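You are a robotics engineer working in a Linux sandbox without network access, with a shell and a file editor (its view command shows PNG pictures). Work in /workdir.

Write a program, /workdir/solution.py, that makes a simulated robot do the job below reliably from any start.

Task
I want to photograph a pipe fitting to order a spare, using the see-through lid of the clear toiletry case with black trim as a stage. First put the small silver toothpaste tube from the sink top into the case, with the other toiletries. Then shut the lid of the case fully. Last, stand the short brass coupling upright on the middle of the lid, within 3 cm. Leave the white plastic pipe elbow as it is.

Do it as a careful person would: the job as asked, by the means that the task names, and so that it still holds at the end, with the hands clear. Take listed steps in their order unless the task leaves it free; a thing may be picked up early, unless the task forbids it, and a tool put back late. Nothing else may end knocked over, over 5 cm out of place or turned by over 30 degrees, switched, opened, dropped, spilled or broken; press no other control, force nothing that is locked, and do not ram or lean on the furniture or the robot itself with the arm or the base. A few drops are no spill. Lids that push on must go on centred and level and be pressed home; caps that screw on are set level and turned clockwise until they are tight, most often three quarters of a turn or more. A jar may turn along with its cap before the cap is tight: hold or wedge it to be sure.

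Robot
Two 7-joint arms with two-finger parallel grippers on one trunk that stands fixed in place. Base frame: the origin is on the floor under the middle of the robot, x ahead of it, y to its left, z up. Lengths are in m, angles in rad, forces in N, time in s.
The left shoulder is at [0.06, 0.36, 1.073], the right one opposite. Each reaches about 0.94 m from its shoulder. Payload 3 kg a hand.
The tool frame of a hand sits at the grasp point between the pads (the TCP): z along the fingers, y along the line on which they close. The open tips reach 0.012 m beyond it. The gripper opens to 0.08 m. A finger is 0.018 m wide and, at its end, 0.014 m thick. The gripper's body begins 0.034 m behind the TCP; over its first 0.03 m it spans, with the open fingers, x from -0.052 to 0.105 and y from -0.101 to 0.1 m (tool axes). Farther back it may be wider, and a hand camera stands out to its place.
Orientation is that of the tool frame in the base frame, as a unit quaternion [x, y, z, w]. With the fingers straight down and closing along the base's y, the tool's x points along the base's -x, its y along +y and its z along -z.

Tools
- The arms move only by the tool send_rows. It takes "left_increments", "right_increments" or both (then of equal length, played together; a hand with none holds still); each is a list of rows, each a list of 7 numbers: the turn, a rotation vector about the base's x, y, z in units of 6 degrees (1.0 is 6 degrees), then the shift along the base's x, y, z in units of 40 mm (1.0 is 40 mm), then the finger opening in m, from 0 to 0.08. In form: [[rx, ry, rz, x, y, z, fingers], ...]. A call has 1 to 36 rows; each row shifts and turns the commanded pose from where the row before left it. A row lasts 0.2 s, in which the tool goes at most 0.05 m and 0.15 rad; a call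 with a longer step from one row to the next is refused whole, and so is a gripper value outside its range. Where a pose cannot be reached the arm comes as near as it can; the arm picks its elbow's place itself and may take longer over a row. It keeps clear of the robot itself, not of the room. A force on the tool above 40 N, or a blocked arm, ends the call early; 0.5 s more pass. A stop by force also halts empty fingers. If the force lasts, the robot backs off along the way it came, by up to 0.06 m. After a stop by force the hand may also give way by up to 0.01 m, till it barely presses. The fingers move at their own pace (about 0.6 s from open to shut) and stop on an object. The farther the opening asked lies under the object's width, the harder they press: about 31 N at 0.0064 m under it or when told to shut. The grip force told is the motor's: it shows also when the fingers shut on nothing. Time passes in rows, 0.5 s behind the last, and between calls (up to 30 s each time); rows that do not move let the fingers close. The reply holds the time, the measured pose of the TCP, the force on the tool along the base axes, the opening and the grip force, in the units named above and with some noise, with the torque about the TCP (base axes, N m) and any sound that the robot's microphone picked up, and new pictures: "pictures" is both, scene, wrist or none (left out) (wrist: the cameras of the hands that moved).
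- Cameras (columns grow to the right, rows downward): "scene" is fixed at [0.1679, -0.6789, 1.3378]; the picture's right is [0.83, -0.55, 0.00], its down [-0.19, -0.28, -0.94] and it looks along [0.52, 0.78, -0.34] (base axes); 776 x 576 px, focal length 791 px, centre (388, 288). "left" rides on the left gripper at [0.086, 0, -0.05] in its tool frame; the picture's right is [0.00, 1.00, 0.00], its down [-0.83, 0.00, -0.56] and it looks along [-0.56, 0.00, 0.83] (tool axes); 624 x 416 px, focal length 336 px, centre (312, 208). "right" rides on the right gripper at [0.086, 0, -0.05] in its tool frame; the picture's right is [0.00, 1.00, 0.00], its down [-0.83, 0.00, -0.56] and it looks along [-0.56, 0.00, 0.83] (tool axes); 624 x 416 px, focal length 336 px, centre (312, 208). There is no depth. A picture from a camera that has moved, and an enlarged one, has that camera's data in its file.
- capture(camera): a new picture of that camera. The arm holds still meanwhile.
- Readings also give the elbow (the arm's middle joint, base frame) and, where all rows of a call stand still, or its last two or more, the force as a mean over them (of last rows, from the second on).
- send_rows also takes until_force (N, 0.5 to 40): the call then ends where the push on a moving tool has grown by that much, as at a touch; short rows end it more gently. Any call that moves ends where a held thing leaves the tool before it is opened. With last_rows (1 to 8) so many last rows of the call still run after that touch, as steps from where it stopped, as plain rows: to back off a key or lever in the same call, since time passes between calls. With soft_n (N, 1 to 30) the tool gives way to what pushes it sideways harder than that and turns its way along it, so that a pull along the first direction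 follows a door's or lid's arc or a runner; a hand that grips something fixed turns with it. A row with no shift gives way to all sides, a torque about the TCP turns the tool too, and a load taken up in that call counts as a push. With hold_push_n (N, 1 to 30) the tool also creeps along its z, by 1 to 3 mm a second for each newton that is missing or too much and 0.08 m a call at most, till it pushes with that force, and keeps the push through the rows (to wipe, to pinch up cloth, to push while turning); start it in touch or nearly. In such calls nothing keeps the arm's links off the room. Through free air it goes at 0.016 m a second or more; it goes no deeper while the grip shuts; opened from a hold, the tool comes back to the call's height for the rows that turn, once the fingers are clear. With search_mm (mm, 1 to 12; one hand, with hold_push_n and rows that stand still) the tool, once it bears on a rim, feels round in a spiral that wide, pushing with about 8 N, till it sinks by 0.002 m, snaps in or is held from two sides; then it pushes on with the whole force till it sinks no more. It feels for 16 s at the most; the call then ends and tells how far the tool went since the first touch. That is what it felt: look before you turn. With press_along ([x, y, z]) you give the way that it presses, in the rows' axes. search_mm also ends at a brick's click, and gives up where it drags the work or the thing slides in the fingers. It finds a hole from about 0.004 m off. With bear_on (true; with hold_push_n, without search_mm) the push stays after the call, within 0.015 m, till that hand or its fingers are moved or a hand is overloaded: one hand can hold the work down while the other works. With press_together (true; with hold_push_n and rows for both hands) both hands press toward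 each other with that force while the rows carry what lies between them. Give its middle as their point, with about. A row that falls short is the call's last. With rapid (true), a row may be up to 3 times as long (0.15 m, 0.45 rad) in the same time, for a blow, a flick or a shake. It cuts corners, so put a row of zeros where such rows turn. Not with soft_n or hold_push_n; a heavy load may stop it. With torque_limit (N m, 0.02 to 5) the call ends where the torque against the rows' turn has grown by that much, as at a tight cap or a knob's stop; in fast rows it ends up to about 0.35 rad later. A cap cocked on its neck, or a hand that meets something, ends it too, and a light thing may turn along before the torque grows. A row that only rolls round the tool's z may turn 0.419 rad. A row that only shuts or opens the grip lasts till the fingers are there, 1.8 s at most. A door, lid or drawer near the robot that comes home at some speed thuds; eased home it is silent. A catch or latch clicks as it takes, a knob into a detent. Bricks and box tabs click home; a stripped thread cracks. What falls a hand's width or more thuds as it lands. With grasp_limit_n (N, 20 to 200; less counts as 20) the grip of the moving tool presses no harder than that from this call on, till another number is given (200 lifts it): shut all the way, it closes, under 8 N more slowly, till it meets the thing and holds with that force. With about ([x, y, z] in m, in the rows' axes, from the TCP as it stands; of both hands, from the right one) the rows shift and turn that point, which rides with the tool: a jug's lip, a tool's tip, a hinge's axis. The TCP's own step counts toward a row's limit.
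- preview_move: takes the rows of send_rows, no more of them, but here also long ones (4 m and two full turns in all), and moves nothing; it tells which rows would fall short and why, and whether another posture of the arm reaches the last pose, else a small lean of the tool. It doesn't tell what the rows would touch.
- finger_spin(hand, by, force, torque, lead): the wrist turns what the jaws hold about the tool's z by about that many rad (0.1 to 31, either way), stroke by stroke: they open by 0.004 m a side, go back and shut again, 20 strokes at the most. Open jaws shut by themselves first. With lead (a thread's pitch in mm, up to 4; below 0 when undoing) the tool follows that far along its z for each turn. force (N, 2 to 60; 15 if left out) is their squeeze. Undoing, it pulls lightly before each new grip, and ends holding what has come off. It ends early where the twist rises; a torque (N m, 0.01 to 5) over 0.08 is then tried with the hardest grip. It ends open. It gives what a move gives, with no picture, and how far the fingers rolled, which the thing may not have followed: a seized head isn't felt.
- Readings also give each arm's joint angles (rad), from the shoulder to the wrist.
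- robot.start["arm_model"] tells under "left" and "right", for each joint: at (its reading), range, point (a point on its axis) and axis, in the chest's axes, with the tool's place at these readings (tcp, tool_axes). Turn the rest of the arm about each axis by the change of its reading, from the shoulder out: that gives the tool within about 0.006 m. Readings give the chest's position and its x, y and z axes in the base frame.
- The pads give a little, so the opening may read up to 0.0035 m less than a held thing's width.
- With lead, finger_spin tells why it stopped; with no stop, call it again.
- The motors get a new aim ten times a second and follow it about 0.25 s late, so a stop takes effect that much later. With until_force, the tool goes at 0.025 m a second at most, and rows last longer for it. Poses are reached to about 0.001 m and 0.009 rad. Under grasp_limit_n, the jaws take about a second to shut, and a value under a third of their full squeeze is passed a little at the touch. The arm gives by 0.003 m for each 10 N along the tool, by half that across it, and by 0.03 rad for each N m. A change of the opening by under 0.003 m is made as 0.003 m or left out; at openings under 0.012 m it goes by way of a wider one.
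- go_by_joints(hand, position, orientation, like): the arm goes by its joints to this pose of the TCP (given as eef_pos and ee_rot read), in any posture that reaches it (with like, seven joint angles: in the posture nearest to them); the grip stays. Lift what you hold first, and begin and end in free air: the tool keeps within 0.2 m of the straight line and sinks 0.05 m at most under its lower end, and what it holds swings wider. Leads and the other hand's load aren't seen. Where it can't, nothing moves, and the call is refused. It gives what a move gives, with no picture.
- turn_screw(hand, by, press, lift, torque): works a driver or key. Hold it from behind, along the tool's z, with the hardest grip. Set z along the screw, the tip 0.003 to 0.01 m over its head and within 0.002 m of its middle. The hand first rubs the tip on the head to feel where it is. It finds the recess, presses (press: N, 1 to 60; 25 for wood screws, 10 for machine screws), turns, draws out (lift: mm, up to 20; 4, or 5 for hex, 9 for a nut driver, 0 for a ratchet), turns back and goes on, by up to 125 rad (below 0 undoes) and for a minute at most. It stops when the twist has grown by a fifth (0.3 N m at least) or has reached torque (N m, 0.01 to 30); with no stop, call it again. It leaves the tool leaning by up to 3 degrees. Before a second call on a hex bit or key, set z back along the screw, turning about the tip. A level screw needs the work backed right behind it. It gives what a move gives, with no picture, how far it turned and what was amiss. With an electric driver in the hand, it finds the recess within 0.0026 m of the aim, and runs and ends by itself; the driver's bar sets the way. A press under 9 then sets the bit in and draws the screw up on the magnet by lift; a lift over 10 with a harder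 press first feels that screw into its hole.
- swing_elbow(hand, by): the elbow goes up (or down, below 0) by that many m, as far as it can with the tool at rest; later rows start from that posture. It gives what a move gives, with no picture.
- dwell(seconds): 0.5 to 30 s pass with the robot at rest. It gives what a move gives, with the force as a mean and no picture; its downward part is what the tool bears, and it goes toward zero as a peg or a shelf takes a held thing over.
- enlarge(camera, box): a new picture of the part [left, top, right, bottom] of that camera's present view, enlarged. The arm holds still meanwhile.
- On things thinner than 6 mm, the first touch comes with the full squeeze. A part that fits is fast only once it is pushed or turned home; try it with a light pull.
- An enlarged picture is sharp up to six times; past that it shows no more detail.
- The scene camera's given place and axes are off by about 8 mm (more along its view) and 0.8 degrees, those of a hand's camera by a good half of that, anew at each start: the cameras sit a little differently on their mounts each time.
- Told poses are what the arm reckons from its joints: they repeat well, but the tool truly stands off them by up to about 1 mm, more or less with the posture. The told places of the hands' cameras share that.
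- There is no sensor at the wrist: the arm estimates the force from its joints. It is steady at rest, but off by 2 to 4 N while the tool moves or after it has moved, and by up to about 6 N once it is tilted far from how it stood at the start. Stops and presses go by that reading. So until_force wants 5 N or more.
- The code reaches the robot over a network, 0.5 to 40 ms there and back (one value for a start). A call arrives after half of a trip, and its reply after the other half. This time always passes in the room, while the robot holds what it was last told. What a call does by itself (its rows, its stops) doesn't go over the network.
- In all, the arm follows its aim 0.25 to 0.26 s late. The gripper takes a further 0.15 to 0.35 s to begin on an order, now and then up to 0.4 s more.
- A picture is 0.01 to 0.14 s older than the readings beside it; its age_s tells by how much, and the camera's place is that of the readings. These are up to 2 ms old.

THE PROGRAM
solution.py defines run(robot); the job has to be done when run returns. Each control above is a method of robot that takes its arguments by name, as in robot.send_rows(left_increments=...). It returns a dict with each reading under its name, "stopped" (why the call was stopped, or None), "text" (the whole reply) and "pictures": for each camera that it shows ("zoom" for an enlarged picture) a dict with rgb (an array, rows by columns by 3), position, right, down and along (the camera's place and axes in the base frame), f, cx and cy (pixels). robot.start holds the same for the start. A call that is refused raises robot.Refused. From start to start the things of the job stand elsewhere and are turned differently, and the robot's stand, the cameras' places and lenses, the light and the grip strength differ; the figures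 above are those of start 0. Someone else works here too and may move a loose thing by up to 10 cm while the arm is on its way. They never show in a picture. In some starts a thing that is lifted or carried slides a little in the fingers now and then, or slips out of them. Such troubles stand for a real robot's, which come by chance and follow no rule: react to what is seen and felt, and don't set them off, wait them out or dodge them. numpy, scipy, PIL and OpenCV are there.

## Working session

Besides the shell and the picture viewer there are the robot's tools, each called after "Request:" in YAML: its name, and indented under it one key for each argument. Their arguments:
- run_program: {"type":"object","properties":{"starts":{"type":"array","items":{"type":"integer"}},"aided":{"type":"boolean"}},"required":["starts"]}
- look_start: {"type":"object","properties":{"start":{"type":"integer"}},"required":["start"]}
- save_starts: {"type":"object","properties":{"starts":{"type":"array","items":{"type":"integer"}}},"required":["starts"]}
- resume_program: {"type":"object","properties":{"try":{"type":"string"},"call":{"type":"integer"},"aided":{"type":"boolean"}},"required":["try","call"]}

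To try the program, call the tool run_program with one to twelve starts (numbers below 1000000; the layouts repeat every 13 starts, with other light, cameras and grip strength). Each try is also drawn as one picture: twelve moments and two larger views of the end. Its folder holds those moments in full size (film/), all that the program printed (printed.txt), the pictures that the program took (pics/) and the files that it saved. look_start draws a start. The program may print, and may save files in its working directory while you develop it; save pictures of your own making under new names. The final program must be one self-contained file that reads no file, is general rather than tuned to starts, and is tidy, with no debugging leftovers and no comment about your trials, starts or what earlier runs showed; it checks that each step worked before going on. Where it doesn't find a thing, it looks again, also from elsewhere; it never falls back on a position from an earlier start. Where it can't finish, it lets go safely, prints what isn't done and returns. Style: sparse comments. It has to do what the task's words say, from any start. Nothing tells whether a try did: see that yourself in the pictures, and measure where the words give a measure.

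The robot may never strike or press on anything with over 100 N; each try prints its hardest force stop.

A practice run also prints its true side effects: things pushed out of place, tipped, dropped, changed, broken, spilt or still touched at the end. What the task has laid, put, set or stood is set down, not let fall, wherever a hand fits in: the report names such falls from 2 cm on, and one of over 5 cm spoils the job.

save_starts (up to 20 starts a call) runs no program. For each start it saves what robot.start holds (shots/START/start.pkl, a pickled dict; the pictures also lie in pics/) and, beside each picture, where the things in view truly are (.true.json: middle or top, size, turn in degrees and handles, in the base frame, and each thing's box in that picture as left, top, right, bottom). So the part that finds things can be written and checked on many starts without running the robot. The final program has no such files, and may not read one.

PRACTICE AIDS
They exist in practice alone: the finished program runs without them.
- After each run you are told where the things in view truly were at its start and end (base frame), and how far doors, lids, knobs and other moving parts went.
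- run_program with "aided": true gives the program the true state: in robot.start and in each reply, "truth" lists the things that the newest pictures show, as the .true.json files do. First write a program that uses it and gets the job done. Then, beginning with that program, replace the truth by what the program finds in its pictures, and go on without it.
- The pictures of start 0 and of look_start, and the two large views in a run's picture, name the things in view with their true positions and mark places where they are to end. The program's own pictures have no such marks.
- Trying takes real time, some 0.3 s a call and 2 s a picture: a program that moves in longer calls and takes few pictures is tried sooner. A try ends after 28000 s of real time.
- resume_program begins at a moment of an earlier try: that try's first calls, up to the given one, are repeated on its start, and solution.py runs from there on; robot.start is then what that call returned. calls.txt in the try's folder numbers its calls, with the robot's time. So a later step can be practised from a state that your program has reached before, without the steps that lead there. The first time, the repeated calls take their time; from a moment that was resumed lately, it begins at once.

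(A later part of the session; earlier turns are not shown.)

Request:
run_program:
  starts: [78,79,80,81,82,83,84,85,86,87,88,89]

```text
start 78: the program ran to its end; ended at 137 s after 117 calls; force stops 0; side effects: none; picture: runs/026_start78/film.png
truly, at the start (base frame, m): travel toothpaste middle [0.582, -0.067, 0.855], turned 33.0 degrees; clear toiletry case middle [0.765, -0.048, 0.907], turned -77.0 degrees; clear toiletry case lid middle [0.804, -0.016, 0.993], turned to 92.3 degrees (shut 0.0, open 95.0); brass coupling middle [0.446, -0.029, 0.861], turned -170.0 degrees; air freshener can button middle [0.453, -0.557, 0.968], slid to -0.0 (shut 0.0, open 0.004); bathroom window middle [0.956, -0.233, 1.246], slid to 0.0 (shut 0.0, open 0.46)
truly, at the end (base frame, m): travel toothpaste middle [0.774, -0.028, 0.925], turned 105.0 degrees; clear toiletry case middle [0.77, -0.046, 0.907], turned -77.0 degrees; clear toiletry case lid middle [0.763, -0.024, 0.967], turned to -0.0 degrees (shut 0.0, open 95.0); brass coupling middle [0.765, -0.027, 0.996], turned -168.0 degrees; bathroom window middle [0.956, -0.233, 1.246], slid to 0.0 (shut 0.0, open 0.46); small hairbrush middle [0.741, -0.04, 0.9], turned -78.0 degrees; toothbrush case middle [0.773, -0.02, 0.889], turned -72.0 degrees; travel spray middle [0.742, -0.032, 0.876], turned -73.0 degrees; shower curtain middle [0.372, 0.601, 1.049], its own corners [[0.069, 0.602, 0.171], [0.705, 0.587, 0.171], [0.68, 0.627, 1.93], [0.1, 0.667, 1.93]], 3% lying open; sink cold tap middle [0.832, 0.146, 0.927], turned to 0.0 degrees (shut 0.0, open 80.0); shower liner middle [0.337, 0.724, 1.089], its own corners [[-0.009, 0.734, 0.252], [0.623, 0.77, 0.25], [0.65, 0.727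, 1.93], [0.03, 0.683, 1.93]], 4% lying open; pop-up rod middle [0.858, 0.206, 0.926], slid to -0.0 (shut 0.0, open 0.03)
truly, parts that move: clear toiletry case lid turns from 0 (shut) to 95 (open) degrees: 92.3 at the start, -0 to 92.4 on the way, -0 at the end; air freshener can button slides from 0 (shut) to 4 (open) mm: -0 at the start, -0 to -0 on the way, -0 at the end; bathroom window slides from 0 (shut) to 460 (open) mm: 0 at the start, 0 to 0 on the way, 0 at the end; sink cold tap turns from 0 (shut) to 80 (open) degrees: 0 at the start, 0 to 0 on the way, 0 at the end; pop-up rod slides from 0 (shut) to 30 (open) mm: -0 at the start, -0 to -0 on the way, -0 at the end; sink hot tap turns from 0 (shut) to 80 (open) degrees: 0 at the start, 0 to 0 on the way, 0 at the end; pop-up stopper slides from 0 (shut) to 12 (open) mm: 0 at the start, 0 to 0 on the way, 0 at the end; flush lever turns from 0 (shut) to 28 (open) degrees: -0 at the start, -0 to -0 on the way, -0 at the end

start 79: the program ran to its end; ended at 112 s after 99 calls; force stops 0; side effects: none; picture: runs/026_start79/film.png
truly, at the start (base frame, m): travel toothpaste middle [0.528, -0.056, 0.855], turned 179.0 degrees; clear toiletry case middle [0.715, 0.002, 0.907], turned -77.0 degrees; clear toiletry case lid middle [0.754, 0.034, 0.993], turned to 92.3 degrees (shut 0.0, open 95.0); brass coupling middle [0.624, -0.009, 0.861], turned 157.0 degrees; bathroom window middle [0.906, -0.183, 1.246], slid to 0.0 (shut 0.0, open 0.46); sink cold tap middle [0.782, 0.196, 0.927], turned to 0.0 degrees (shut 0.0, open 80.0); small hairbrush middle [0.687, 0.007, 0.9], turned -78.0 degrees; sink hot tap middle [0.782, 0.315, 0.927], turned to 0.0 degrees (shut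 0.0, open 80.0); pop-up rod middle [0.808, 0.256, 0.926], slid to -0.0 (shut 0.0, open 0.03); toothbrush case middle [0.718, 0.027, 0.889], turned -72.0 degrees; travel spray middle [0.688, 0.016, 0.876], turned -73.0 degrees; soap dispenser pump middle [0.756, 0.462, 1.002], slid to -0.0 (shut 0.0, open 0.014)
truly, at the end (base frame, m): travel toothpaste middle [0.726, 0.027, 0.925], turned -75.0 degrees; clear toiletry case middle [0.72, 0.003, 0.907], turned -77.0 degrees; clear toiletry case lid middle [0.713, 0.025, 0.967], turned to -0.0 degrees (shut 0.0, open 95.0); brass coupling middle [0.715, 0.025, 0.996], turned 157.0 degrees; bathroom window middle [0.906, -0.183, 1.246], slid to 0.0 (shut 0.0, open 0.46); small hairbrush middle [0.692, 0.009, 0.9], turned -78.0 degrees; toothbrush case middle [0.723, 0.028, 0.889], turned -72.0 degrees; travel spray middle [0.693, 0.017, 0.876], turned -73.0 degrees; sink cold tap middle [0.782, 0.196, 0.927], turned to 0.0 degrees (shut 0.0, open 80.0); shower curtain middle [0.322, 0.651, 1.049], its own corners [[0.019, 0.652, 0.171], [0.655, 0.637, 0.171], [0.63, 0.677, 1.93], [0.05, 0.717, 1.93]], 3% lying open; pop-up rod middle [0.808, 0.256, 0.926], slid to -0.0 (shut 0.0, open 0.03)
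truly, parts that move: clear toiletry case lid turns from 0 (shut) to 95 (open) degrees: 92.3 at the start, 0 to 92.3 on the way, -0 at the end; bathroom window slides from 0 (shut) to 460 (open) mm: 0 at the start, 0 to 0 on the way, 0 at the end; sink cold tap turns from 0 (shut) to 80 (open) degrees: 0 at the start, 0 to 0 on the way, 0 at the end; sink hot tap turns from 0 (shut) to 80 (open) degrees: 0 at the start, 0 to 0 on the way, 0 at the end; pop-up rod slides from 0 (shut) to 30 (open) mm: -0 at the start, -0 to -0 on the way, -0 at the end; soap dispenser pump slides from 0 (shut) to 14 (open) mm: -0 at the start, -0 to -0 on the way, -0 at the end; pop-up stopper slides from 0 (shut) to 12 (open) mm: 0 at the start, 0 to 0 on the way, 0 at the end

start 80: the program ran to its end; ended at 119 s after 98 calls; force stops 0; side effects: none; picture: runs/026_start80/film.png
truly, at the start (base frame, m): travel toothpaste middle [0.549, -0.033, 0.855], turned 159.0 degrees; clear toiletry case middle [0.665, 0.002, 0.907], turned -77.0 degrees; clear toiletry case lid middle [0.704, 0.034, 0.993], turned to 92.3 degrees (shut 0.0, open 95.0); brass coupling middle [0.351, 0.017, 0.861], turned -38.0 degrees; bathroom window middle [0.856, -0.183, 1.246], slid to 0.0 (shut 0.0, open 0.46); sink cold tap middle [0.732, 0.196, 0.927], turned to 0.0 degrees (shut 0.0, open 80.0); sink hot tap middle [0.732, 0.315, 0.927], turned to 0.0 degrees (shut 0.0, open 80.0); small hairbrush middle [0.637, 0.007, 0.9], turned -78.0 degrees; pop-up rod middle [0.758, 0.256, 0.926], slid to -0.0 (shut 0.0, open 0.03); soap dispenser pump middle [0.706, 0.462, 1.002], slid to -0.0 (shut 0.0, open 0.014); toothbrush case middle [0.668, 0.027, 0.889], turned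 -72.0 degrees; travel spray middle [0.638, 0.016, 0.876], turned -73.0 degrees; oval sponge middle [0.723, 0.381, 0.877]; soap dispenser middle [0.714, 0.457, 0.919], turned -125.0 degrees
truly, at the end (base frame, m): travel toothpaste middle [0.679, 0.019, 0.925], turned -84.0 degrees; clear toiletry case middle [0.668, 0.003, 0.907], turned -77.0 degrees; clear toiletry case lid middle [0.661, 0.024, 0.967], turned to -0.0 degrees (shut 0.0, open 95.0); brass coupling middle [0.664, 0.021, 0.996], turned -37.0 degrees; bathroom window middle [0.856, -0.183, 1.246], slid to 0.0 (shut 0.0, open 0.46); small hairbrush middle [0.64, 0.008, 0.9], turned -77.0 degrees; toothbrush case middle [0.671, 0.028, 0.889], turned -72.0 degrees; travel spray middle [0.641, 0.017, 0.876], turned -73.0 degrees; sink cold tap middle [0.732, 0.196, 0.927], turned to 0.0 degrees (shut 0.0, open 80.0); shower curtain middle [0.272, 0.651, 1.049], its own corners [[-0.031, 0.652, 0.171], [0.605, 0.637, 0.171], [0.58, 0.677, 1.93], [0.0, 0.717, 1.93]], 3% lying open; pop-up rod middle [0.758, 0.256, 0.926], slid to -0.0 (shut 0.0, open 0.03); soap dispenser pump middle [0.706, 0.462, 1.002], slid to -0.0 (shut 0.0, open 0.014)
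truly, parts that move: clear toiletry case lid turns from 0 (shut) to 95 (open) degrees: 92.3 at the start, -0 to 92.4 on the way, -0 at the end; bathroom window slides from 0 (shut) to 460 (open) mm: 0 at the start, 0 to 0 on the way, 0 at the end; sink cold tap turns from 0 (shut) to 80 (open) degrees: 0 at the start, 0 to 0 on the way, 0 at the end; sink hot tap turns from 0 (shut) to 80 (open) degrees: 0 at the start, 0 to 0 on the way, 0 at the end; pop-up rod slides from 0 (shut) to 30 (open) mm: -0 at the start, -0 to -0 on the way, -0 at the end; soap dispenser pump slides from 0 (shut) to 14 (open) mm: -0 at the start, -0 to -0 on the way, -0 at the end; pop-up stopper slides from 0 (shut) to 12 (open) mm: 0 at the start, 0 to 0 on the way, 0 at the end; flush lever turns from 0 (shut) to 28 (open) degrees: -0 at the start, -0 to -0 on the way, -0 at the end

start 81: the program ran to its end; ended at 118 s after 99 calls; force stops 0; side effects: none; picture: runs/026_start81/film.png
truly, at the start (base frame, m): travel toothpaste middle [0.553, 0.001, 0.855], turned 152.0 degrees; clear toiletry case middle [0.715, 0.002, 0.907], turned -77.0 degrees; clear toiletry case lid middle [0.754, 0.034, 0.993], turned to 92.3 degrees (shut 0.0, open 95.0); brass coupling middle [0.441, -0.032, 0.861], turned -137.0 degrees; bathroom window middle [0.906, -0.183, 1.246], slid to 0.0 (shut 0.0, open 0.46); sink cold tap middle [0.782, 0.196, 0.927], turned to 0.0 degrees (shut 0.0, open 80.0); soap dispenser pump middle [0.756, 0.462, 1.002], slid to -0.0 (shut 0.0, open 0.014); sink hot tap middle [0.782, 0.315, 0.927], turned to 0.0 degrees (shut 0.0, open 80.0); pop-up rod middle [0.808, 0.256, 0.926], slid to -0.0 (shut 0.0, open 0.03); small hairbrush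 middle [0.687, 0.007, 0.9], turned -78.0 degrees; toothbrush case middle [0.718, 0.027, 0.889], turned -72.0 degrees; oval sponge middle [0.773, 0.381, 0.877]; travel spray middle [0.688, 0.016, 0.876], turned -73.0 degrees; soap dispenser middle [0.764, 0.457, 0.919], turned -125.0 degrees
truly, at the end (base frame, m): travel toothpaste middle [0.726, 0.028, 0.925], turned -87.0 degrees; clear toiletry case middle [0.72, 0.003, 0.907], turned -78.0 degrees; clear toiletry case lid middle [0.713, 0.024, 0.967], turned to -0.0 degrees (shut 0.0, open 95.0); brass coupling middle [0.716, 0.023, 0.996], turned -136.0 degrees; bathroom window middle [0.906, -0.183, 1.246], slid to 0.0 (shut 0.0, open 0.46); small hairbrush middle [0.692, 0.008, 0.9], turned -78.0 degrees; toothbrush case middle [0.724, 0.028, 0.889], turned -73.0 degrees; travel spray middle [0.693, 0.017, 0.876], turned -74.0 degrees; sink cold tap middle [0.782, 0.196, 0.927], turned to 0.0 degrees (shut 0.0, open 80.0); shower curtain middle [0.322, 0.651, 1.049], its own corners [[0.019, 0.652, 0.171], [0.655, 0.637, 0.171], [0.63, 0.677, 1.93], [0.05, 0.717, 1.93]], 3% lying open; pop-up rod middle [0.808, 0.256, 0.926], slid to -0.0 (shut 0.0, open 0.03)
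truly, parts that move: clear toiletry case lid turns from 0 (shut) to 95 (open) degrees: 92.3 at the start, -0 to 92.4 on the way, -0 at the end; bathroom window slides from 0 (shut) to 460 (open) mm: 0 at the start, 0 to 0 on the way, 0 at the end; sink cold tap turns from 0 (shut) to 80 (open) degrees: 0 at the start, 0 to 0 on the way, 0 at the end; soap dispenser pump slides from 0 (shut) to 14 (open) mm: -0 at the start, -0 to -0 on the way, -0 at the end; sink hot tap turns from 0 (shut) to 80 (open) degrees: 0 at the start, 0 to 0 on the way, 0 at the end; pop-up rod slides from 0 (shut) to 30 (open) mm: -0 at the start, -0 to -0 on the way, -0 at the end; pop-up stopper slides from 0 (shut) to 12 (open) mm: 0 at the start, 0 to 0 on the way, 0 at the end; flush lever turns from 0 (shut) to 28 (open) degrees: -0 at the start, -0 to -0 on the way, -0 at the end

start 82: the program ran to its end; ended at 118 s after 98 calls; force stops 0; side effects: none; picture: runs/026_start82/film.png
truly, at the start (base frame, m): travel toothpaste middle [0.596, -0.009, 0.855], turned -156.0 degrees; clear toiletry case middle [0.716, 0.001, 0.907], turned -78.0 degrees; clear toiletry case lid middle [0.756, 0.033, 0.993], turned to 92.3 degrees (shut 0.0, open 95.0); brass coupling middle [0.425, -0.038, 0.861], turned -24.0 degrees; bathroom window middle [0.906, -0.183, 1.246], slid to 0.0 (shut 0.0, open 0.46); soap dispenser pump middle [0.756, 0.462, 1.002], slid to -0.0 (shut 0.0, open 0.014)
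truly, at the end (base frame, m): travel toothpaste middle [0.723, 0.014, 0.925], turned -92.0 degrees; clear toiletry case middle [0.719, 0.001, 0.907], turned -78.0 degrees; clear toiletry case lid middle [0.713, 0.023, 0.967], turned to -0.0 degrees (shut 0.0, open 95.0); brass coupling middle [0.717, 0.021, 0.996], turned -25.0 degrees; bathroom window middle [0.906, -0.183, 1.246], slid to 0.0 (shut 0.0, open 0.46); small hairbrush middle [0.691, 0.008, 0.899], turned -80.0 degrees; toothbrush case middle [0.725, 0.025, 0.889], turned -74.0 degrees; travel spray middle [0.693, 0.016, 0.876], turned -73.0 degrees; sink cold tap middle [0.782, 0.196, 0.927], turned to 0.0 degrees (shut 0.0, open 80.0); shower curtain middle [0.322, 0.651, 1.049], its own corners [[0.019, 0.652, 0.171], [0.655, 0.637, 0.171], [0.63, 0.677, 1.93], [0.05, 0.717, 1.93]], 3% lying open; pop-up rod middle [0.808, 0.256, 0.926], slid to -0.0 (shut 0.0, open 0.03)
truly, parts that move: clear toiletry case lid turns from 0 (shut) to 95 (open) degrees: 92.3 at the start, -0 to 92.3 on the way, -0 at the end; bathroom window slides from 0 (shut) to 460 (open) mm: 0 at the start, 0 to 0 on the way, 0 at the end; soap dispenser pump slides from 0 (shut) to 14 (open) mm: -0 at the start, -0 to -0 on the way, -0 at the end; sink cold tap turns from 0 (shut) to 80 (open) degrees: 0 at the start, 0 to 0 on the way, 0 at the end; pop-up rod slides from 0 (shut) to 30 (open) mm: -0 at the start, -0 to -0 on the way, -0 at the end; sink hot tap turns from 0 (shut) to 80 (open) degrees: 0 at the start, 0 to 0 on the way, 0 at the end; pop-up stopper slides from 0 (shut) to 12 (open) mm: 0 at the start, 0 to 0 on the way, 0 at the end; flush lever turns from 0 (shut) to 28 (open) degrees: -0 at the start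, -0 to -0 on the way, -0 at the end

start 83: the program ran to its end; ended at 119 s after 98 calls; force stops 0; side effects: none; picture: runs/026_start83/film.png
truly, at the start (base frame, m): travel toothpaste middle [0.601, 0.016, 0.855], turned -172.0 degrees; clear toiletry case middle [0.765, 0.002, 0.907], turned -77.0 degrees; clear toiletry case lid middle [0.804, 0.034, 0.993], turned to 92.3 degrees (shut 0.0, open 95.0); brass coupling middle [0.454, 0.038, 0.861], turned -11.0 degrees; soap dispenser pump middle [0.806, 0.462, 1.002], slid to -0.0 (shut 0.0, open 0.014); sink hot tap middle [0.832, 0.315, 0.927], turned to 0.0 degrees (shut 0.0, open 80.0)
truly, at the end (base frame, m): travel toothpaste middle [0.779, 0.017, 0.925], turned -87.0 degrees; clear toiletry case middle [0.768, 0.002, 0.907], turned -78.0 degrees; clear toiletry case lid middle [0.762, 0.024, 0.967], turned to -0.0 degrees (shut 0.0, open 95.0); brass coupling middle [0.765, 0.022, 0.996], turned -11.0 degrees; bathroom window middle [0.956, -0.183, 1.246], slid to 0.0 (shut 0.0, open 0.46); small hairbrush middle [0.74, 0.008, 0.9], turned -78.0 degrees; toothbrush case middle [0.772, 0.027, 0.889], turned -73.0 degrees; travel spray middle [0.741, 0.016, 0.876], turned -74.0 degrees; shower curtain middle [0.372, 0.652, 1.049], its own corners [[0.069, 0.652, 0.171], [0.705, 0.637, 0.171], [0.68, 0.677, 1.93], [0.1, 0.717, 1.93]], 3% lying open; sink cold tap middle [0.832, 0.197, 0.927], turned to 0.0 degrees (shut 0.0, open 80.0); pop-up rod middle [0.858, 0.256, 0.926], slid to -0.0 (shut 0.0, open 0.03)
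truly, parts that move: clear toiletry case lid turns from 0 (shut) to 95 (open) degrees: 92.3 at the start, -0 to 92.4 on the way, -0 at the end; soap dispenser pump slides from 0 (shut) to 14 (open) mm: -0 at the start, -0 to -0 on the way, -0 at the end; sink hot tap turns from 0 (shut) to 80 (open) degrees: 0 at the start, 0 to 0 on the way, 0 at the end; bathroom window slides from 0 (shut) to 460 (open) mm: 0 at the start, 0 to 0 on the way, 0 at the end; sink cold tap turns from 0 (shut) to 80 (open) degrees: 0 at the start, 0 to 0 on the way, 0 at the end; pop-up rod slides from 0 (shut) to 30 (open) mm: -0 at the start, -0 to -0 on the way, -0 at the end; pop-up stopper slides from 0 (shut) to 12 (open) mm: 0 at the start, 0 to 0 on the way, 0 at the end; flush lever turns from 0 (shut) to 28 (open) degrees: -0 at the start, -0 to -0 on the way, -0 at the end

start 84: the program ran to its end; ended at 110 s after 97 calls; force stops 0; side effects: none; picture: runs/026_start84/film.png
truly, at the start (base frame, m): travel toothpaste middle [0.467, -0.007, 0.855], turned -131.0 degrees; clear toiletry case middle [0.715, 0.002, 0.907], turned -77.0 degrees; clear toiletry case lid middle [0.754, 0.034, 0.993], turned to 92.3 degrees (shut 0.0, open 95.0); brass coupling middle [0.557, -0.056, 0.861], turned 140.0 degrees; bathroom window middle [0.906, -0.183, 1.246], slid to 0.0 (shut 0.0, open 0.46); sink cold tap middle [0.782, 0.196, 0.927], turned to 0.0 degrees (shut 0.0, open 80.0); sink hot tap middle [0.782, 0.315, 0.927], turned to 0.0 degrees (shut 0.0, open 80.0); soap dispenser pump middle [0.756, 0.462, 1.002], slid to -0.0 (shut 0.0, open 0.014); small hairbrush middle [0.687, 0.007, 0.9], turned -78.0 degrees; toothbrush case middle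 [0.718, 0.027, 0.889], turned -72.0 degrees; travel spray middle [0.688, 0.016, 0.876], turned -73.0 degrees; oval sponge middle [0.773, 0.381, 0.877]; soap dispenser middle [0.764, 0.457, 0.919], turned -125.0 degrees
truly, at the end (base frame, m): travel toothpaste middle [0.737, 0.023, 0.925], turned -80.0 degrees; clear toiletry case middle [0.72, 0.003, 0.907], turned -77.0 degrees; clear toiletry case lid middle [0.713, 0.025, 0.967], turned to -0.0 degrees (shut 0.0, open 95.0); brass coupling middle [0.716, 0.022, 0.996], turned 140.0 degrees; bathroom window middle [0.906, -0.183, 1.246], slid to 0.0 (shut 0.0, open 0.46); small hairbrush middle [0.692, 0.009, 0.9], turned -78.0 degrees; toothbrush case middle [0.723, 0.029, 0.889], turned -72.0 degrees; travel spray middle [0.693, 0.017, 0.876], turned -73.0 degrees; sink cold tap middle [0.782, 0.196, 0.927], turned to 0.0 degrees (shut 0.0, open 80.0); shower curtain middle [0.322, 0.651, 1.049], its own corners [[0.019, 0.652, 0.171], [0.655, 0.637, 0.171], [0.63, 0.677, 1.93], [0.05, 0.717, 1.93]], 3% lying open; pop-up rod middle [0.808, 0.256, 0.926], slid to -0.0 (shut 0.0, open 0.03)
truly, parts that move: clear toiletry case lid turns from 0 (shut) to 95 (open) degrees: 92.3 at the start, 0 to 92.4 on the way, -0 at the end; bathroom window slides from 0 (shut) to 460 (open) mm: 0 at the start, 0 to 0 on the way, 0 at the end; sink cold tap turns from 0 (shut) to 80 (open) degrees: 0 at the start, 0 to 0 on the way, 0 at the end; sink hot tap turns from 0 (shut) to 80 (open) degrees: 0 at the start, 0 to 0 on the way, 0 at the end; soap dispenser pump slides from 0 (shut) to 14 (open) mm: -0 at the start, -0 to -0 on the way, -0 at the end; pop-up rod slides from 0 (shut) to 30 (open) mm: -0 at the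 start, -0 to -0 on the way, -0 at the end; pop-up stopper slides from 0 (shut) to 12 (open) mm: 0 at the start, 0 to 0 on the way, 0 at the end; flush lever turns from 0 (shut) to 28 (open) degrees: -0 at the start, -0 to -0 on the way, -0 at the end

start 85: the program ran to its end; ended at 119 s after 99 calls; force stops 0; side effects: none; picture: runs/026_start85/film.png
truly, at the start (base frame, m): travel toothpaste middle [0.486, 0.0, 0.855], turned -39.0 degrees; clear toiletry case middle [0.665, 0.002, 0.907], turned -77.0 degrees; clear toiletry case lid middle [0.704, 0.034, 0.993], turned to 92.3 degrees (shut 0.0, open 95.0); brass coupling middle [0.362, -0.055, 0.861], turned -175.0 degrees; bathroom window middle [0.856, -0.183, 1.246], slid to 0.0 (shut 0.0, open 0.46); sink cold tap middle [0.732, 0.196, 0.927], turned to 0.0 degrees (shut 0.0, open 80.0); pop-up rod middle [0.758, 0.256, 0.926], slid to -0.0 (shut 0.0, open 0.03); sink hot tap middle [0.732, 0.315, 0.927], turned to 0.0 degrees (shut 0.0, open 80.0); artificial boxwood middle [0.361, -0.326, 0.824], turned -95.0 degrees; soap dispenser pump middle [0.706, 0.462, 1.002], slid to -0.0 (shut 0.0, open 0.014); small hairbrush middle [0.637, 0.007, 0.9], turned -78.0 degrees; artificial cactus middle [0.376, -0.246, 0.872], turned -94.0 degrees; toothbrush case middle [0.668, 0.027, 0.889], turned -72.0 degrees; artificial ivy middle [0.383, -0.4, 0.821], turned -94.0 degrees; travel spray middle [0.638, 0.016, 0.876], turned -73.0 degrees; seagrass basket middle [0.377, -0.316, 0.807], turned -95.0 degrees
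truly, at the end (base frame, m): travel toothpaste middle [0.676, 0.025, 0.925], turned 91.0 degrees; clear toiletry case middle [0.669, 0.004, 0.907], turned -77.0 degrees; clear toiletry case lid middle [0.662, 0.025, 0.967], turned to -0.0 degrees (shut 0.0, open 95.0); brass coupling middle [0.665, 0.025, 0.996], turned -174.0 degrees; bathroom window middle [0.856, -0.183, 1.246], slid to 0.0 (shut 0.0, open 0.46); small hairbrush middle [0.641, 0.009, 0.9], turned -78.0 degrees; toothbrush case middle [0.672, 0.029, 0.889], turned -73.0 degrees; travel spray middle [0.642, 0.018, 0.876], turned -73.0 degrees; sink cold tap middle [0.732, 0.196, 0.927], turned to 0.0 degrees (shut 0.0, open 80.0); shower curtain middle [0.272, 0.651, 1.049], its own corners [[-0.031, 0.652, 0.171], [0.605, 0.637, 0.171], [0.58, 0.677, 1.93], [0.0, 0.717, 1.93]], 3% lying open; pop-up rod middle [0.758, 0.256, 0.926], slid to -0.0 (shut 0.0, open 0.03)
truly, parts that move: clear toiletry case lid turns from 0 (shut) to 95 (open) degrees: 92.3 at the start, -0 to 92.4 on the way, -0 at the end; bathroom window slides from 0 (shut) to 460 (open) mm: 0 at the start, 0 to 0 on the way, 0 at the end; sink cold tap turns from 0 (shut) to 80 (open) degrees: 0 at the start, 0 to 0 on the way, 0 at the end; pop-up rod slides from 0 (shut) to 30 (open) mm: -0 at the start, -0 to -0 on the way, -0 at the end; sink hot tap turns from 0 (shut) to 80 (open) degrees: 0 at the start, 0 to 0 on the way, 0 at the end; soap dispenser pump slides from 0 (shut) to 14 (open) mm: -0 at the start, -0 to -0 on the way, -0 at the end; flush lever turns from 0 (shut) to 28 (open) degrees: -0 at the start, -0 to -0 on the way, -0 at the end; pop-up stopper slides from 0 (shut) to 12 (open) mm: 0 at the start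, 0 to 0 on the way, 0 at the end

start 86: the program ran to its end; ended at 146 s after 129 calls; force stops 0; side effects: none; picture: runs/026_start86/film.png
truly, at the start (base frame, m): travel toothpaste middle [0.639, 0.042, 0.855], turned -60.0 degrees; clear toiletry case middle [0.765, 0.052, 0.907], turned -77.0 degrees; clear toiletry case lid middle [0.804, 0.084, 0.993], turned to 92.3 degrees (shut 0.0, open 95.0); brass coupling middle [0.506, 0.076, 0.861], turned 158.0 degrees; artificial boxwood middle [0.461, -0.276, 0.824], turned -95.0 degrees; artificial cactus middle [0.476, -0.196, 0.872], turned -94.0 degrees; bathroom window middle [0.956, -0.133, 1.246], slid to 0.0 (shut 0.0, open 0.46)
truly, at the end (base frame, m): travel toothpaste middle [0.776, 0.076, 0.925], turned 92.0 degrees; clear toiletry case middle [0.769, 0.054, 0.907], turned -77.0 degrees; clear toiletry case lid middle [0.762, 0.076, 0.967], turned to -0.0 degrees (shut 0.0, open 95.0); brass coupling middle [0.765, 0.073, 0.996], turned 153.0 degrees; bathroom window middle [0.956, -0.133, 1.246], slid to 0.0 (shut 0.0, open 0.46); small hairbrush middle [0.741, 0.059, 0.9], turned -77.0 degrees; toothbrush case middle [0.772, 0.079, 0.889], turned -72.0 degrees; travel spray middle [0.742, 0.068, 0.876], turned -72.0 degrees; sink cold tap middle [0.832, 0.246, 0.927], turned to 0.0 degrees (shut 0.0, open 80.0); shower curtain middle [0.372, 0.701, 1.049], its own corners [[0.069, 0.702, 0.171], [0.705, 0.687, 0.171], [0.68, 0.727, 1.93], [0.1, 0.767, 1.93]], 3% lying open; pop-up rod middle [0.858, 0.306, 0.926], slid to -0.0 (shut 0.0, open 0.03)
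truly, parts that move: clear toiletry case lid turns from 0 (shut) to 95 (open) degrees: 92.3 at the start, -0 to 92.3 on the way, -0 at the end; bathroom window slides from 0 (shut) to 460 (open) mm: 0 at the start, 0 to 0 on the way, 0 at the end; sink cold tap turns from 0 (shut) to 80 (open) degrees: 0 at the start, 0 to 0 on the way, 0 at the end; pop-up rod slides from 0 (shut) to 30 (open) mm: -0 at the start, -0 to -0 on the way, -0 at the end; sink hot tap turns from 0 (shut) to 80 (open) degrees: 0 at the start, 0 to 0 on the way, 0 at the end; pop-up stopper slides from 0 (shut) to 12 (open) mm: 0 at the start, 0 to 0 on the way, 0 at the end; flush lever turns from 0 (shut) to 28 (open) degrees: -0 at the start, -0 to -0 on the way, -0 at the end; right vanity door turns from 0 (shut) to 105 (open) degrees: 0 at the start, 0 to 0 on the way, 0 at the end

start 87: the program ran to its end; ended at 142 s after 127 calls; force stops 0; side effects: none; picture: runs/026_start87/film.png
truly, at the start (base frame, m): travel toothpaste middle [0.471, -0.012, 0.855], turned 74.0 degrees; clear toiletry case middle [0.665, 0.002, 0.907], turned -77.0 degrees; clear toiletry case lid middle [0.704, 0.034, 0.993], turned to 92.3 degrees (shut 0.0, open 95.0); brass coupling middle [0.386, -0.048, 0.861], turned -82.0 degrees; soap dispenser pump middle [0.706, 0.462, 1.002], slid to -0.0 (shut 0.0, open 0.014); sink cold tap middle [0.732, 0.197, 0.927], turned to 0.0 degrees (shut 0.0, open 80.0); sink hot tap middle [0.732, 0.315, 0.927], turned to 0.0 degrees (shut 0.0, open 80.0); pop-up rod middle [0.758, 0.256, 0.926], slid to -0.0 (shut 0.0, open 0.03); small hairbrush middle [0.637, 0.007, 0.9], turned -78.0 degrees; bathroom window middle [0.856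, -0.183, 1.246], slid to 0.0 (shut 0.0, open 0.46); toothbrush case middle [0.668, 0.027, 0.889], turned -72.0 degrees; oval sponge middle [0.723, 0.381, 0.877]; travel spray middle [0.638, 0.016, 0.876], turned -73.0 degrees; soap dispenser middle [0.714, 0.457, 0.919], turned -125.0 degrees; plastic pipe elbow middle [0.491, 0.515, 0.855], turned -90.0 degrees
truly, at the end (base frame, m): travel toothpaste middle [0.676, 0.025, 0.925], turned 107.0 degrees; clear toiletry case middle [0.669, 0.004, 0.907], turned -77.0 degrees; clear toiletry case lid middle [0.662, 0.026, 0.967], turned to -0.0 degrees (shut 0.0, open 95.0); brass coupling middle [0.665, 0.023, 0.996], turned -83.0 degrees; bathroom window middle [0.856, -0.183, 1.246], slid to 0.0 (shut 0.0, open 0.46); small hairbrush middle [0.641, 0.01, 0.9], turned -78.0 degrees; toothbrush case middle [0.675, 0.03, 0.889], turned -72.0 degrees; travel spray middle [0.642, 0.019, 0.876], turned -73.0 degrees; sink cold tap middle [0.732, 0.197, 0.927], turned to 0.0 degrees (shut 0.0, open 80.0); shower curtain middle [0.272, 0.652, 1.049], its own corners [[-0.031, 0.652, 0.171], [0.605, 0.637, 0.171], [0.58, 0.677, 1.93], [0.0, 0.717, 1.93]], 3% lying open; pop-up rod middle [0.758, 0.256, 0.926], slid to -0.0 (shut 0.0, open 0.03); soap dispenser pump middle [0.706, 0.462, 1.002], slid to -0.0 (shut 0.0, open 0.014)
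truly, parts that move: clear toiletry case lid turns from 0 (shut) to 95 (open) degrees: 92.3 at the start, 0 to 92.9 on the way, -0 at the end; soap dispenser pump slides from 0 (shut) to 14 (open) mm: -0 at the start, -0 to -0 on the way, -0 at the end; sink cold tap turns from 0 (shut) to 80 (open) degrees: 0 at the start, 0 to 0 on the way, 0 at the end; sink hot tap turns from 0 (shut) to 80 (open) degrees: 0 at the start, 0 to 0 on the way, 0 at the end; pop-up rod slides from 0 (shut) to 30 (open) mm: -0 at the start, -0 to -0 on the way, -0 at the end; bathroom window slides from 0 (shut) to 460 (open) mm: 0 at the start, 0 to 0 on the way, 0 at the end; pop-up stopper slides from 0 (shut) to 12 (open) mm: 0 at the start, 0 to 0 on the way, 0 at the end; flush lever turns from 0 (shut) to 28 (open) degrees: -0 at the start, -0 to -0 on the way, -0 at the end

start 88: the program ran to its end; ended at 118 s after 98 calls; force stops 0; side effects: none; picture: runs/026_start88/film.png
truly, at the start (base frame, m): travel toothpaste middle [0.6, -0.054, 0.855], turned 14.0 degrees; clear toiletry case middle [0.765, -0.048, 0.907], turned -77.0 degrees; clear toiletry case lid middle [0.804, -0.016, 0.993], turned to 92.3 degrees (shut 0.0, open 95.0); brass coupling middle [0.447, -0.101, 0.861], turned 3.0 degrees; air freshener can button middle [0.453, -0.557, 0.968], slid to -0.0 (shut 0.0, open 0.004); soap dispenser pump middle [0.806, 0.412, 1.002], slid to -0.0 (shut 0.0, open 0.014); artificial boxwood middle [0.461, -0.376, 0.824], turned -94.0 degrees; sink hot tap middle [0.832, 0.265, 0.927], turned to 0.0 degrees (shut 0.0, open 80.0); artificial cactus middle [0.476, -0.296, 0.872], turned -94.0 degrees; sink cold tap middle [0.832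, 0.147, 0.927], turned to 0.0 degrees (shut 0.0, open 80.0); plastic pipe elbow middle [0.591, 0.465, 0.855], turned -90.0 degrees; artificial ivy middle [0.483, -0.45, 0.821], turned -94.0 degrees; pop-up rod middle [0.858, 0.206, 0.926], slid to -0.0 (shut 0.0, open 0.03); shower curtain middle [0.372, 0.602, 1.049], its own corners [[0.069, 0.602, 0.171], [0.705, 0.587, 0.171], [0.68, 0.627, 1.93], [0.1, 0.667, 1.93]], 3% lying open; soap dispenser middle [0.814, 0.407, 0.919], turned -125.0 degrees; seagrass basket middle [0.477, -0.366, 0.807], turned -94.0 degrees
truly, at the end (base frame, m): travel toothpaste middle [0.785, -0.025, 0.925], turned 100.0 degrees; clear toiletry case middle [0.768, -0.047, 0.907], turned -77.0 degrees; clear toiletry case lid middle [0.761, -0.025, 0.967], turned to -0.0 degrees (shut 0.0, open 95.0); brass coupling middle [0.763, -0.027, 0.996], turned 3.0 degrees; bathroom window middle [0.956, -0.233, 1.246], slid to 0.0 (shut 0.0, open 0.46); small hairbrush middle [0.74, -0.041, 0.9], turned -78.0 degrees; toothbrush case middle [0.771, -0.021, 0.889], turned -72.0 degrees; travel spray middle [0.741, -0.032, 0.876], turned -73.0 degrees; shower curtain middle [0.372, 0.602, 1.049], its own corners [[0.069, 0.602, 0.171], [0.705, 0.587, 0.171], [0.68, 0.627, 1.93], [0.1, 0.667, 1.93]], 3% lying open; sink cold tap middle [0.832, 0.147, 0.927], turned to 0.0 degrees (shut 0.0, open 80.0); shower liner middle [0.337, 0.724, 1.089], its own corners [[-0.009, 0.734, 0.252], [0.622, 0.77, 0.25], [0.65, 0.727, 1.93], [0.03, 0.683, 1.93]], 4% lying open; pop-up rod middle [0.858, 0.206, 0.926], slid to -0.0 (shut 0.0, open 0.03)
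truly, parts that move: clear toiletry case lid turns from 0 (shut) to 95 (open) degrees: 92.3 at the start, -0 to 92.4 on the way, -0 at the end; air freshener can button slides from 0 (shut) to 4 (open) mm: -0 at the start, -0 to -0 on the way, -0 at the end; soap dispenser pump slides from 0 (shut) to 14 (open) mm: -0 at the start, -0 to -0 on the way, -0 at the end; sink hot tap turns from 0 (shut) to 80 (open) degrees: 0 at the start, 0 to 0 on the way, 0 at the end; sink cold tap turns from 0 (shut) to 80 (open) degrees: 0 at the start, 0 to 0 on the way, 0 at the end; pop-up rod slides from 0 (shut) to 30 (open) mm: -0 at the start, -0 to -0 on the way, -0 at the end; bathroom window slides from 0 (shut) to 460 (open) mm: 0 at the start, 0 to 0 on the way, 0 at the end; flush lever turns from 0 (shut) to 28 (open) degrees: -0 at the start, -0 to -0 on the way, -0 at the end

start 89: the program ran to its end; ended at 141 s after 118 calls; force stops 0; side effects: none; picture: runs/026_start89/film.png
truly, at the start (base frame, m): travel toothpaste middle [0.539, -0.005, 0.855], turned -25.0 degrees; clear toiletry case middle [0.715, 0.002, 0.907], turned -77.0 degrees; clear toiletry case lid middle [0.754, 0.034, 0.993], turned to 92.3 degrees (shut 0.0, open 95.0); brass coupling middle [0.645, 0.017, 0.861], turned -100.0 degrees; bathroom window middle [0.906, -0.183, 1.246], slid to 0.0 (shut 0.0, open 0.46); soap dispenser pump middle [0.756, 0.462, 1.002], slid to -0.0 (shut 0.0, open 0.014); sink hot tap middle [0.782, 0.315, 0.927], turned to 0.0 degrees (shut 0.0, open 80.0); sink cold tap middle [0.782, 0.196, 0.927], turned to 0.0 degrees (shut 0.0, open 80.0); pop-up rod middle [0.808, 0.256, 0.926], slid to -0.0 (shut 0.0, open 0.03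); small hairbrush middle [0.687, 0.007, 0.9], turned -78.0 degrees; soap dispenser middle [0.764, 0.457, 0.919], turned -125.0 degrees; travel spray middle [0.688, 0.016, 0.876], turned -73.0 degrees; oval sponge middle [0.773, 0.381, 0.877]; toothbrush case middle [0.718, 0.027, 0.889], turned -72.0 degrees; air freshener can button middle [0.403, -0.507, 0.968], slid to -0.0 (shut 0.0, open 0.004)
truly, at the end (base frame, m): travel toothpaste middle [0.73, 0.02, 0.925], turned -86.0 degrees; clear toiletry case middle [0.72, 0.003, 0.907], turned -77.0 degrees; clear toiletry case lid middle [0.713, 0.024, 0.967], turned to -0.0 degrees (shut 0.0, open 95.0); brass coupling middle [0.715, 0.021, 0.996], turned -98.0 degrees; small hairbrush middle [0.692, 0.008, 0.9], turned -78.0 degrees; toothbrush case middle [0.723, 0.028, 0.889], turned -72.0 degrees; travel spray middle [0.693, 0.017, 0.876], turned -73.0 degrees; bathroom window middle [0.906, -0.183, 1.246], slid to 0.0 (shut 0.0, open 0.46); sink cold tap middle [0.782, 0.196, 0.927], turned to 0.0 degrees (shut 0.0, open 80.0); shower curtain middle [0.322, 0.651, 1.049], its own corners [[0.019, 0.652, 0.171], [0.655, 0.637, 0.171], [0.63, 0.677, 1.93], [0.05, 0.717, 1.93]], 3% lying open; pop-up rod middle [0.808, 0.256, 0.926], slid to -0.0 (shut 0.0, open 0.03)
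truly, parts that move: clear toiletry case lid turns from 0 (shut) to 95 (open) degrees: 92.3 at the start, -0 to 92.4 on the way, -0 at the end; bathroom window slides from 0 (shut) to 460 (open) mm: 0 at the start, 0 to 0 on the way, 0 at the end; soap dispenser pump slides from 0 (shut) to 14 (open) mm: -0 at the start, -0 to -0 on the way, -0 at the end; sink hot tap turns from 0 (shut) to 80 (open) degrees: 0 at the start, 0 to 0 on the way, 0 at the end; sink cold tap turns from 0 (shut) to 80 (open) degrees: 0 at the start, 0 to 0 on the way, 0 at the end; pop-up rod slides from 0 (shut) to 30 (open) mm: -0 at the start, -0 to -0 on the way, -0 at the end; air freshener can button slides from 0 (shut) to 4 (open) mm: -0 at the start, -0 to -0 on the way, -0 at the end; pop-up stopper slides from 0 (shut) to 12 (open) mm: 0 at the start, 0 to 0 on the way, 0 at the end
```

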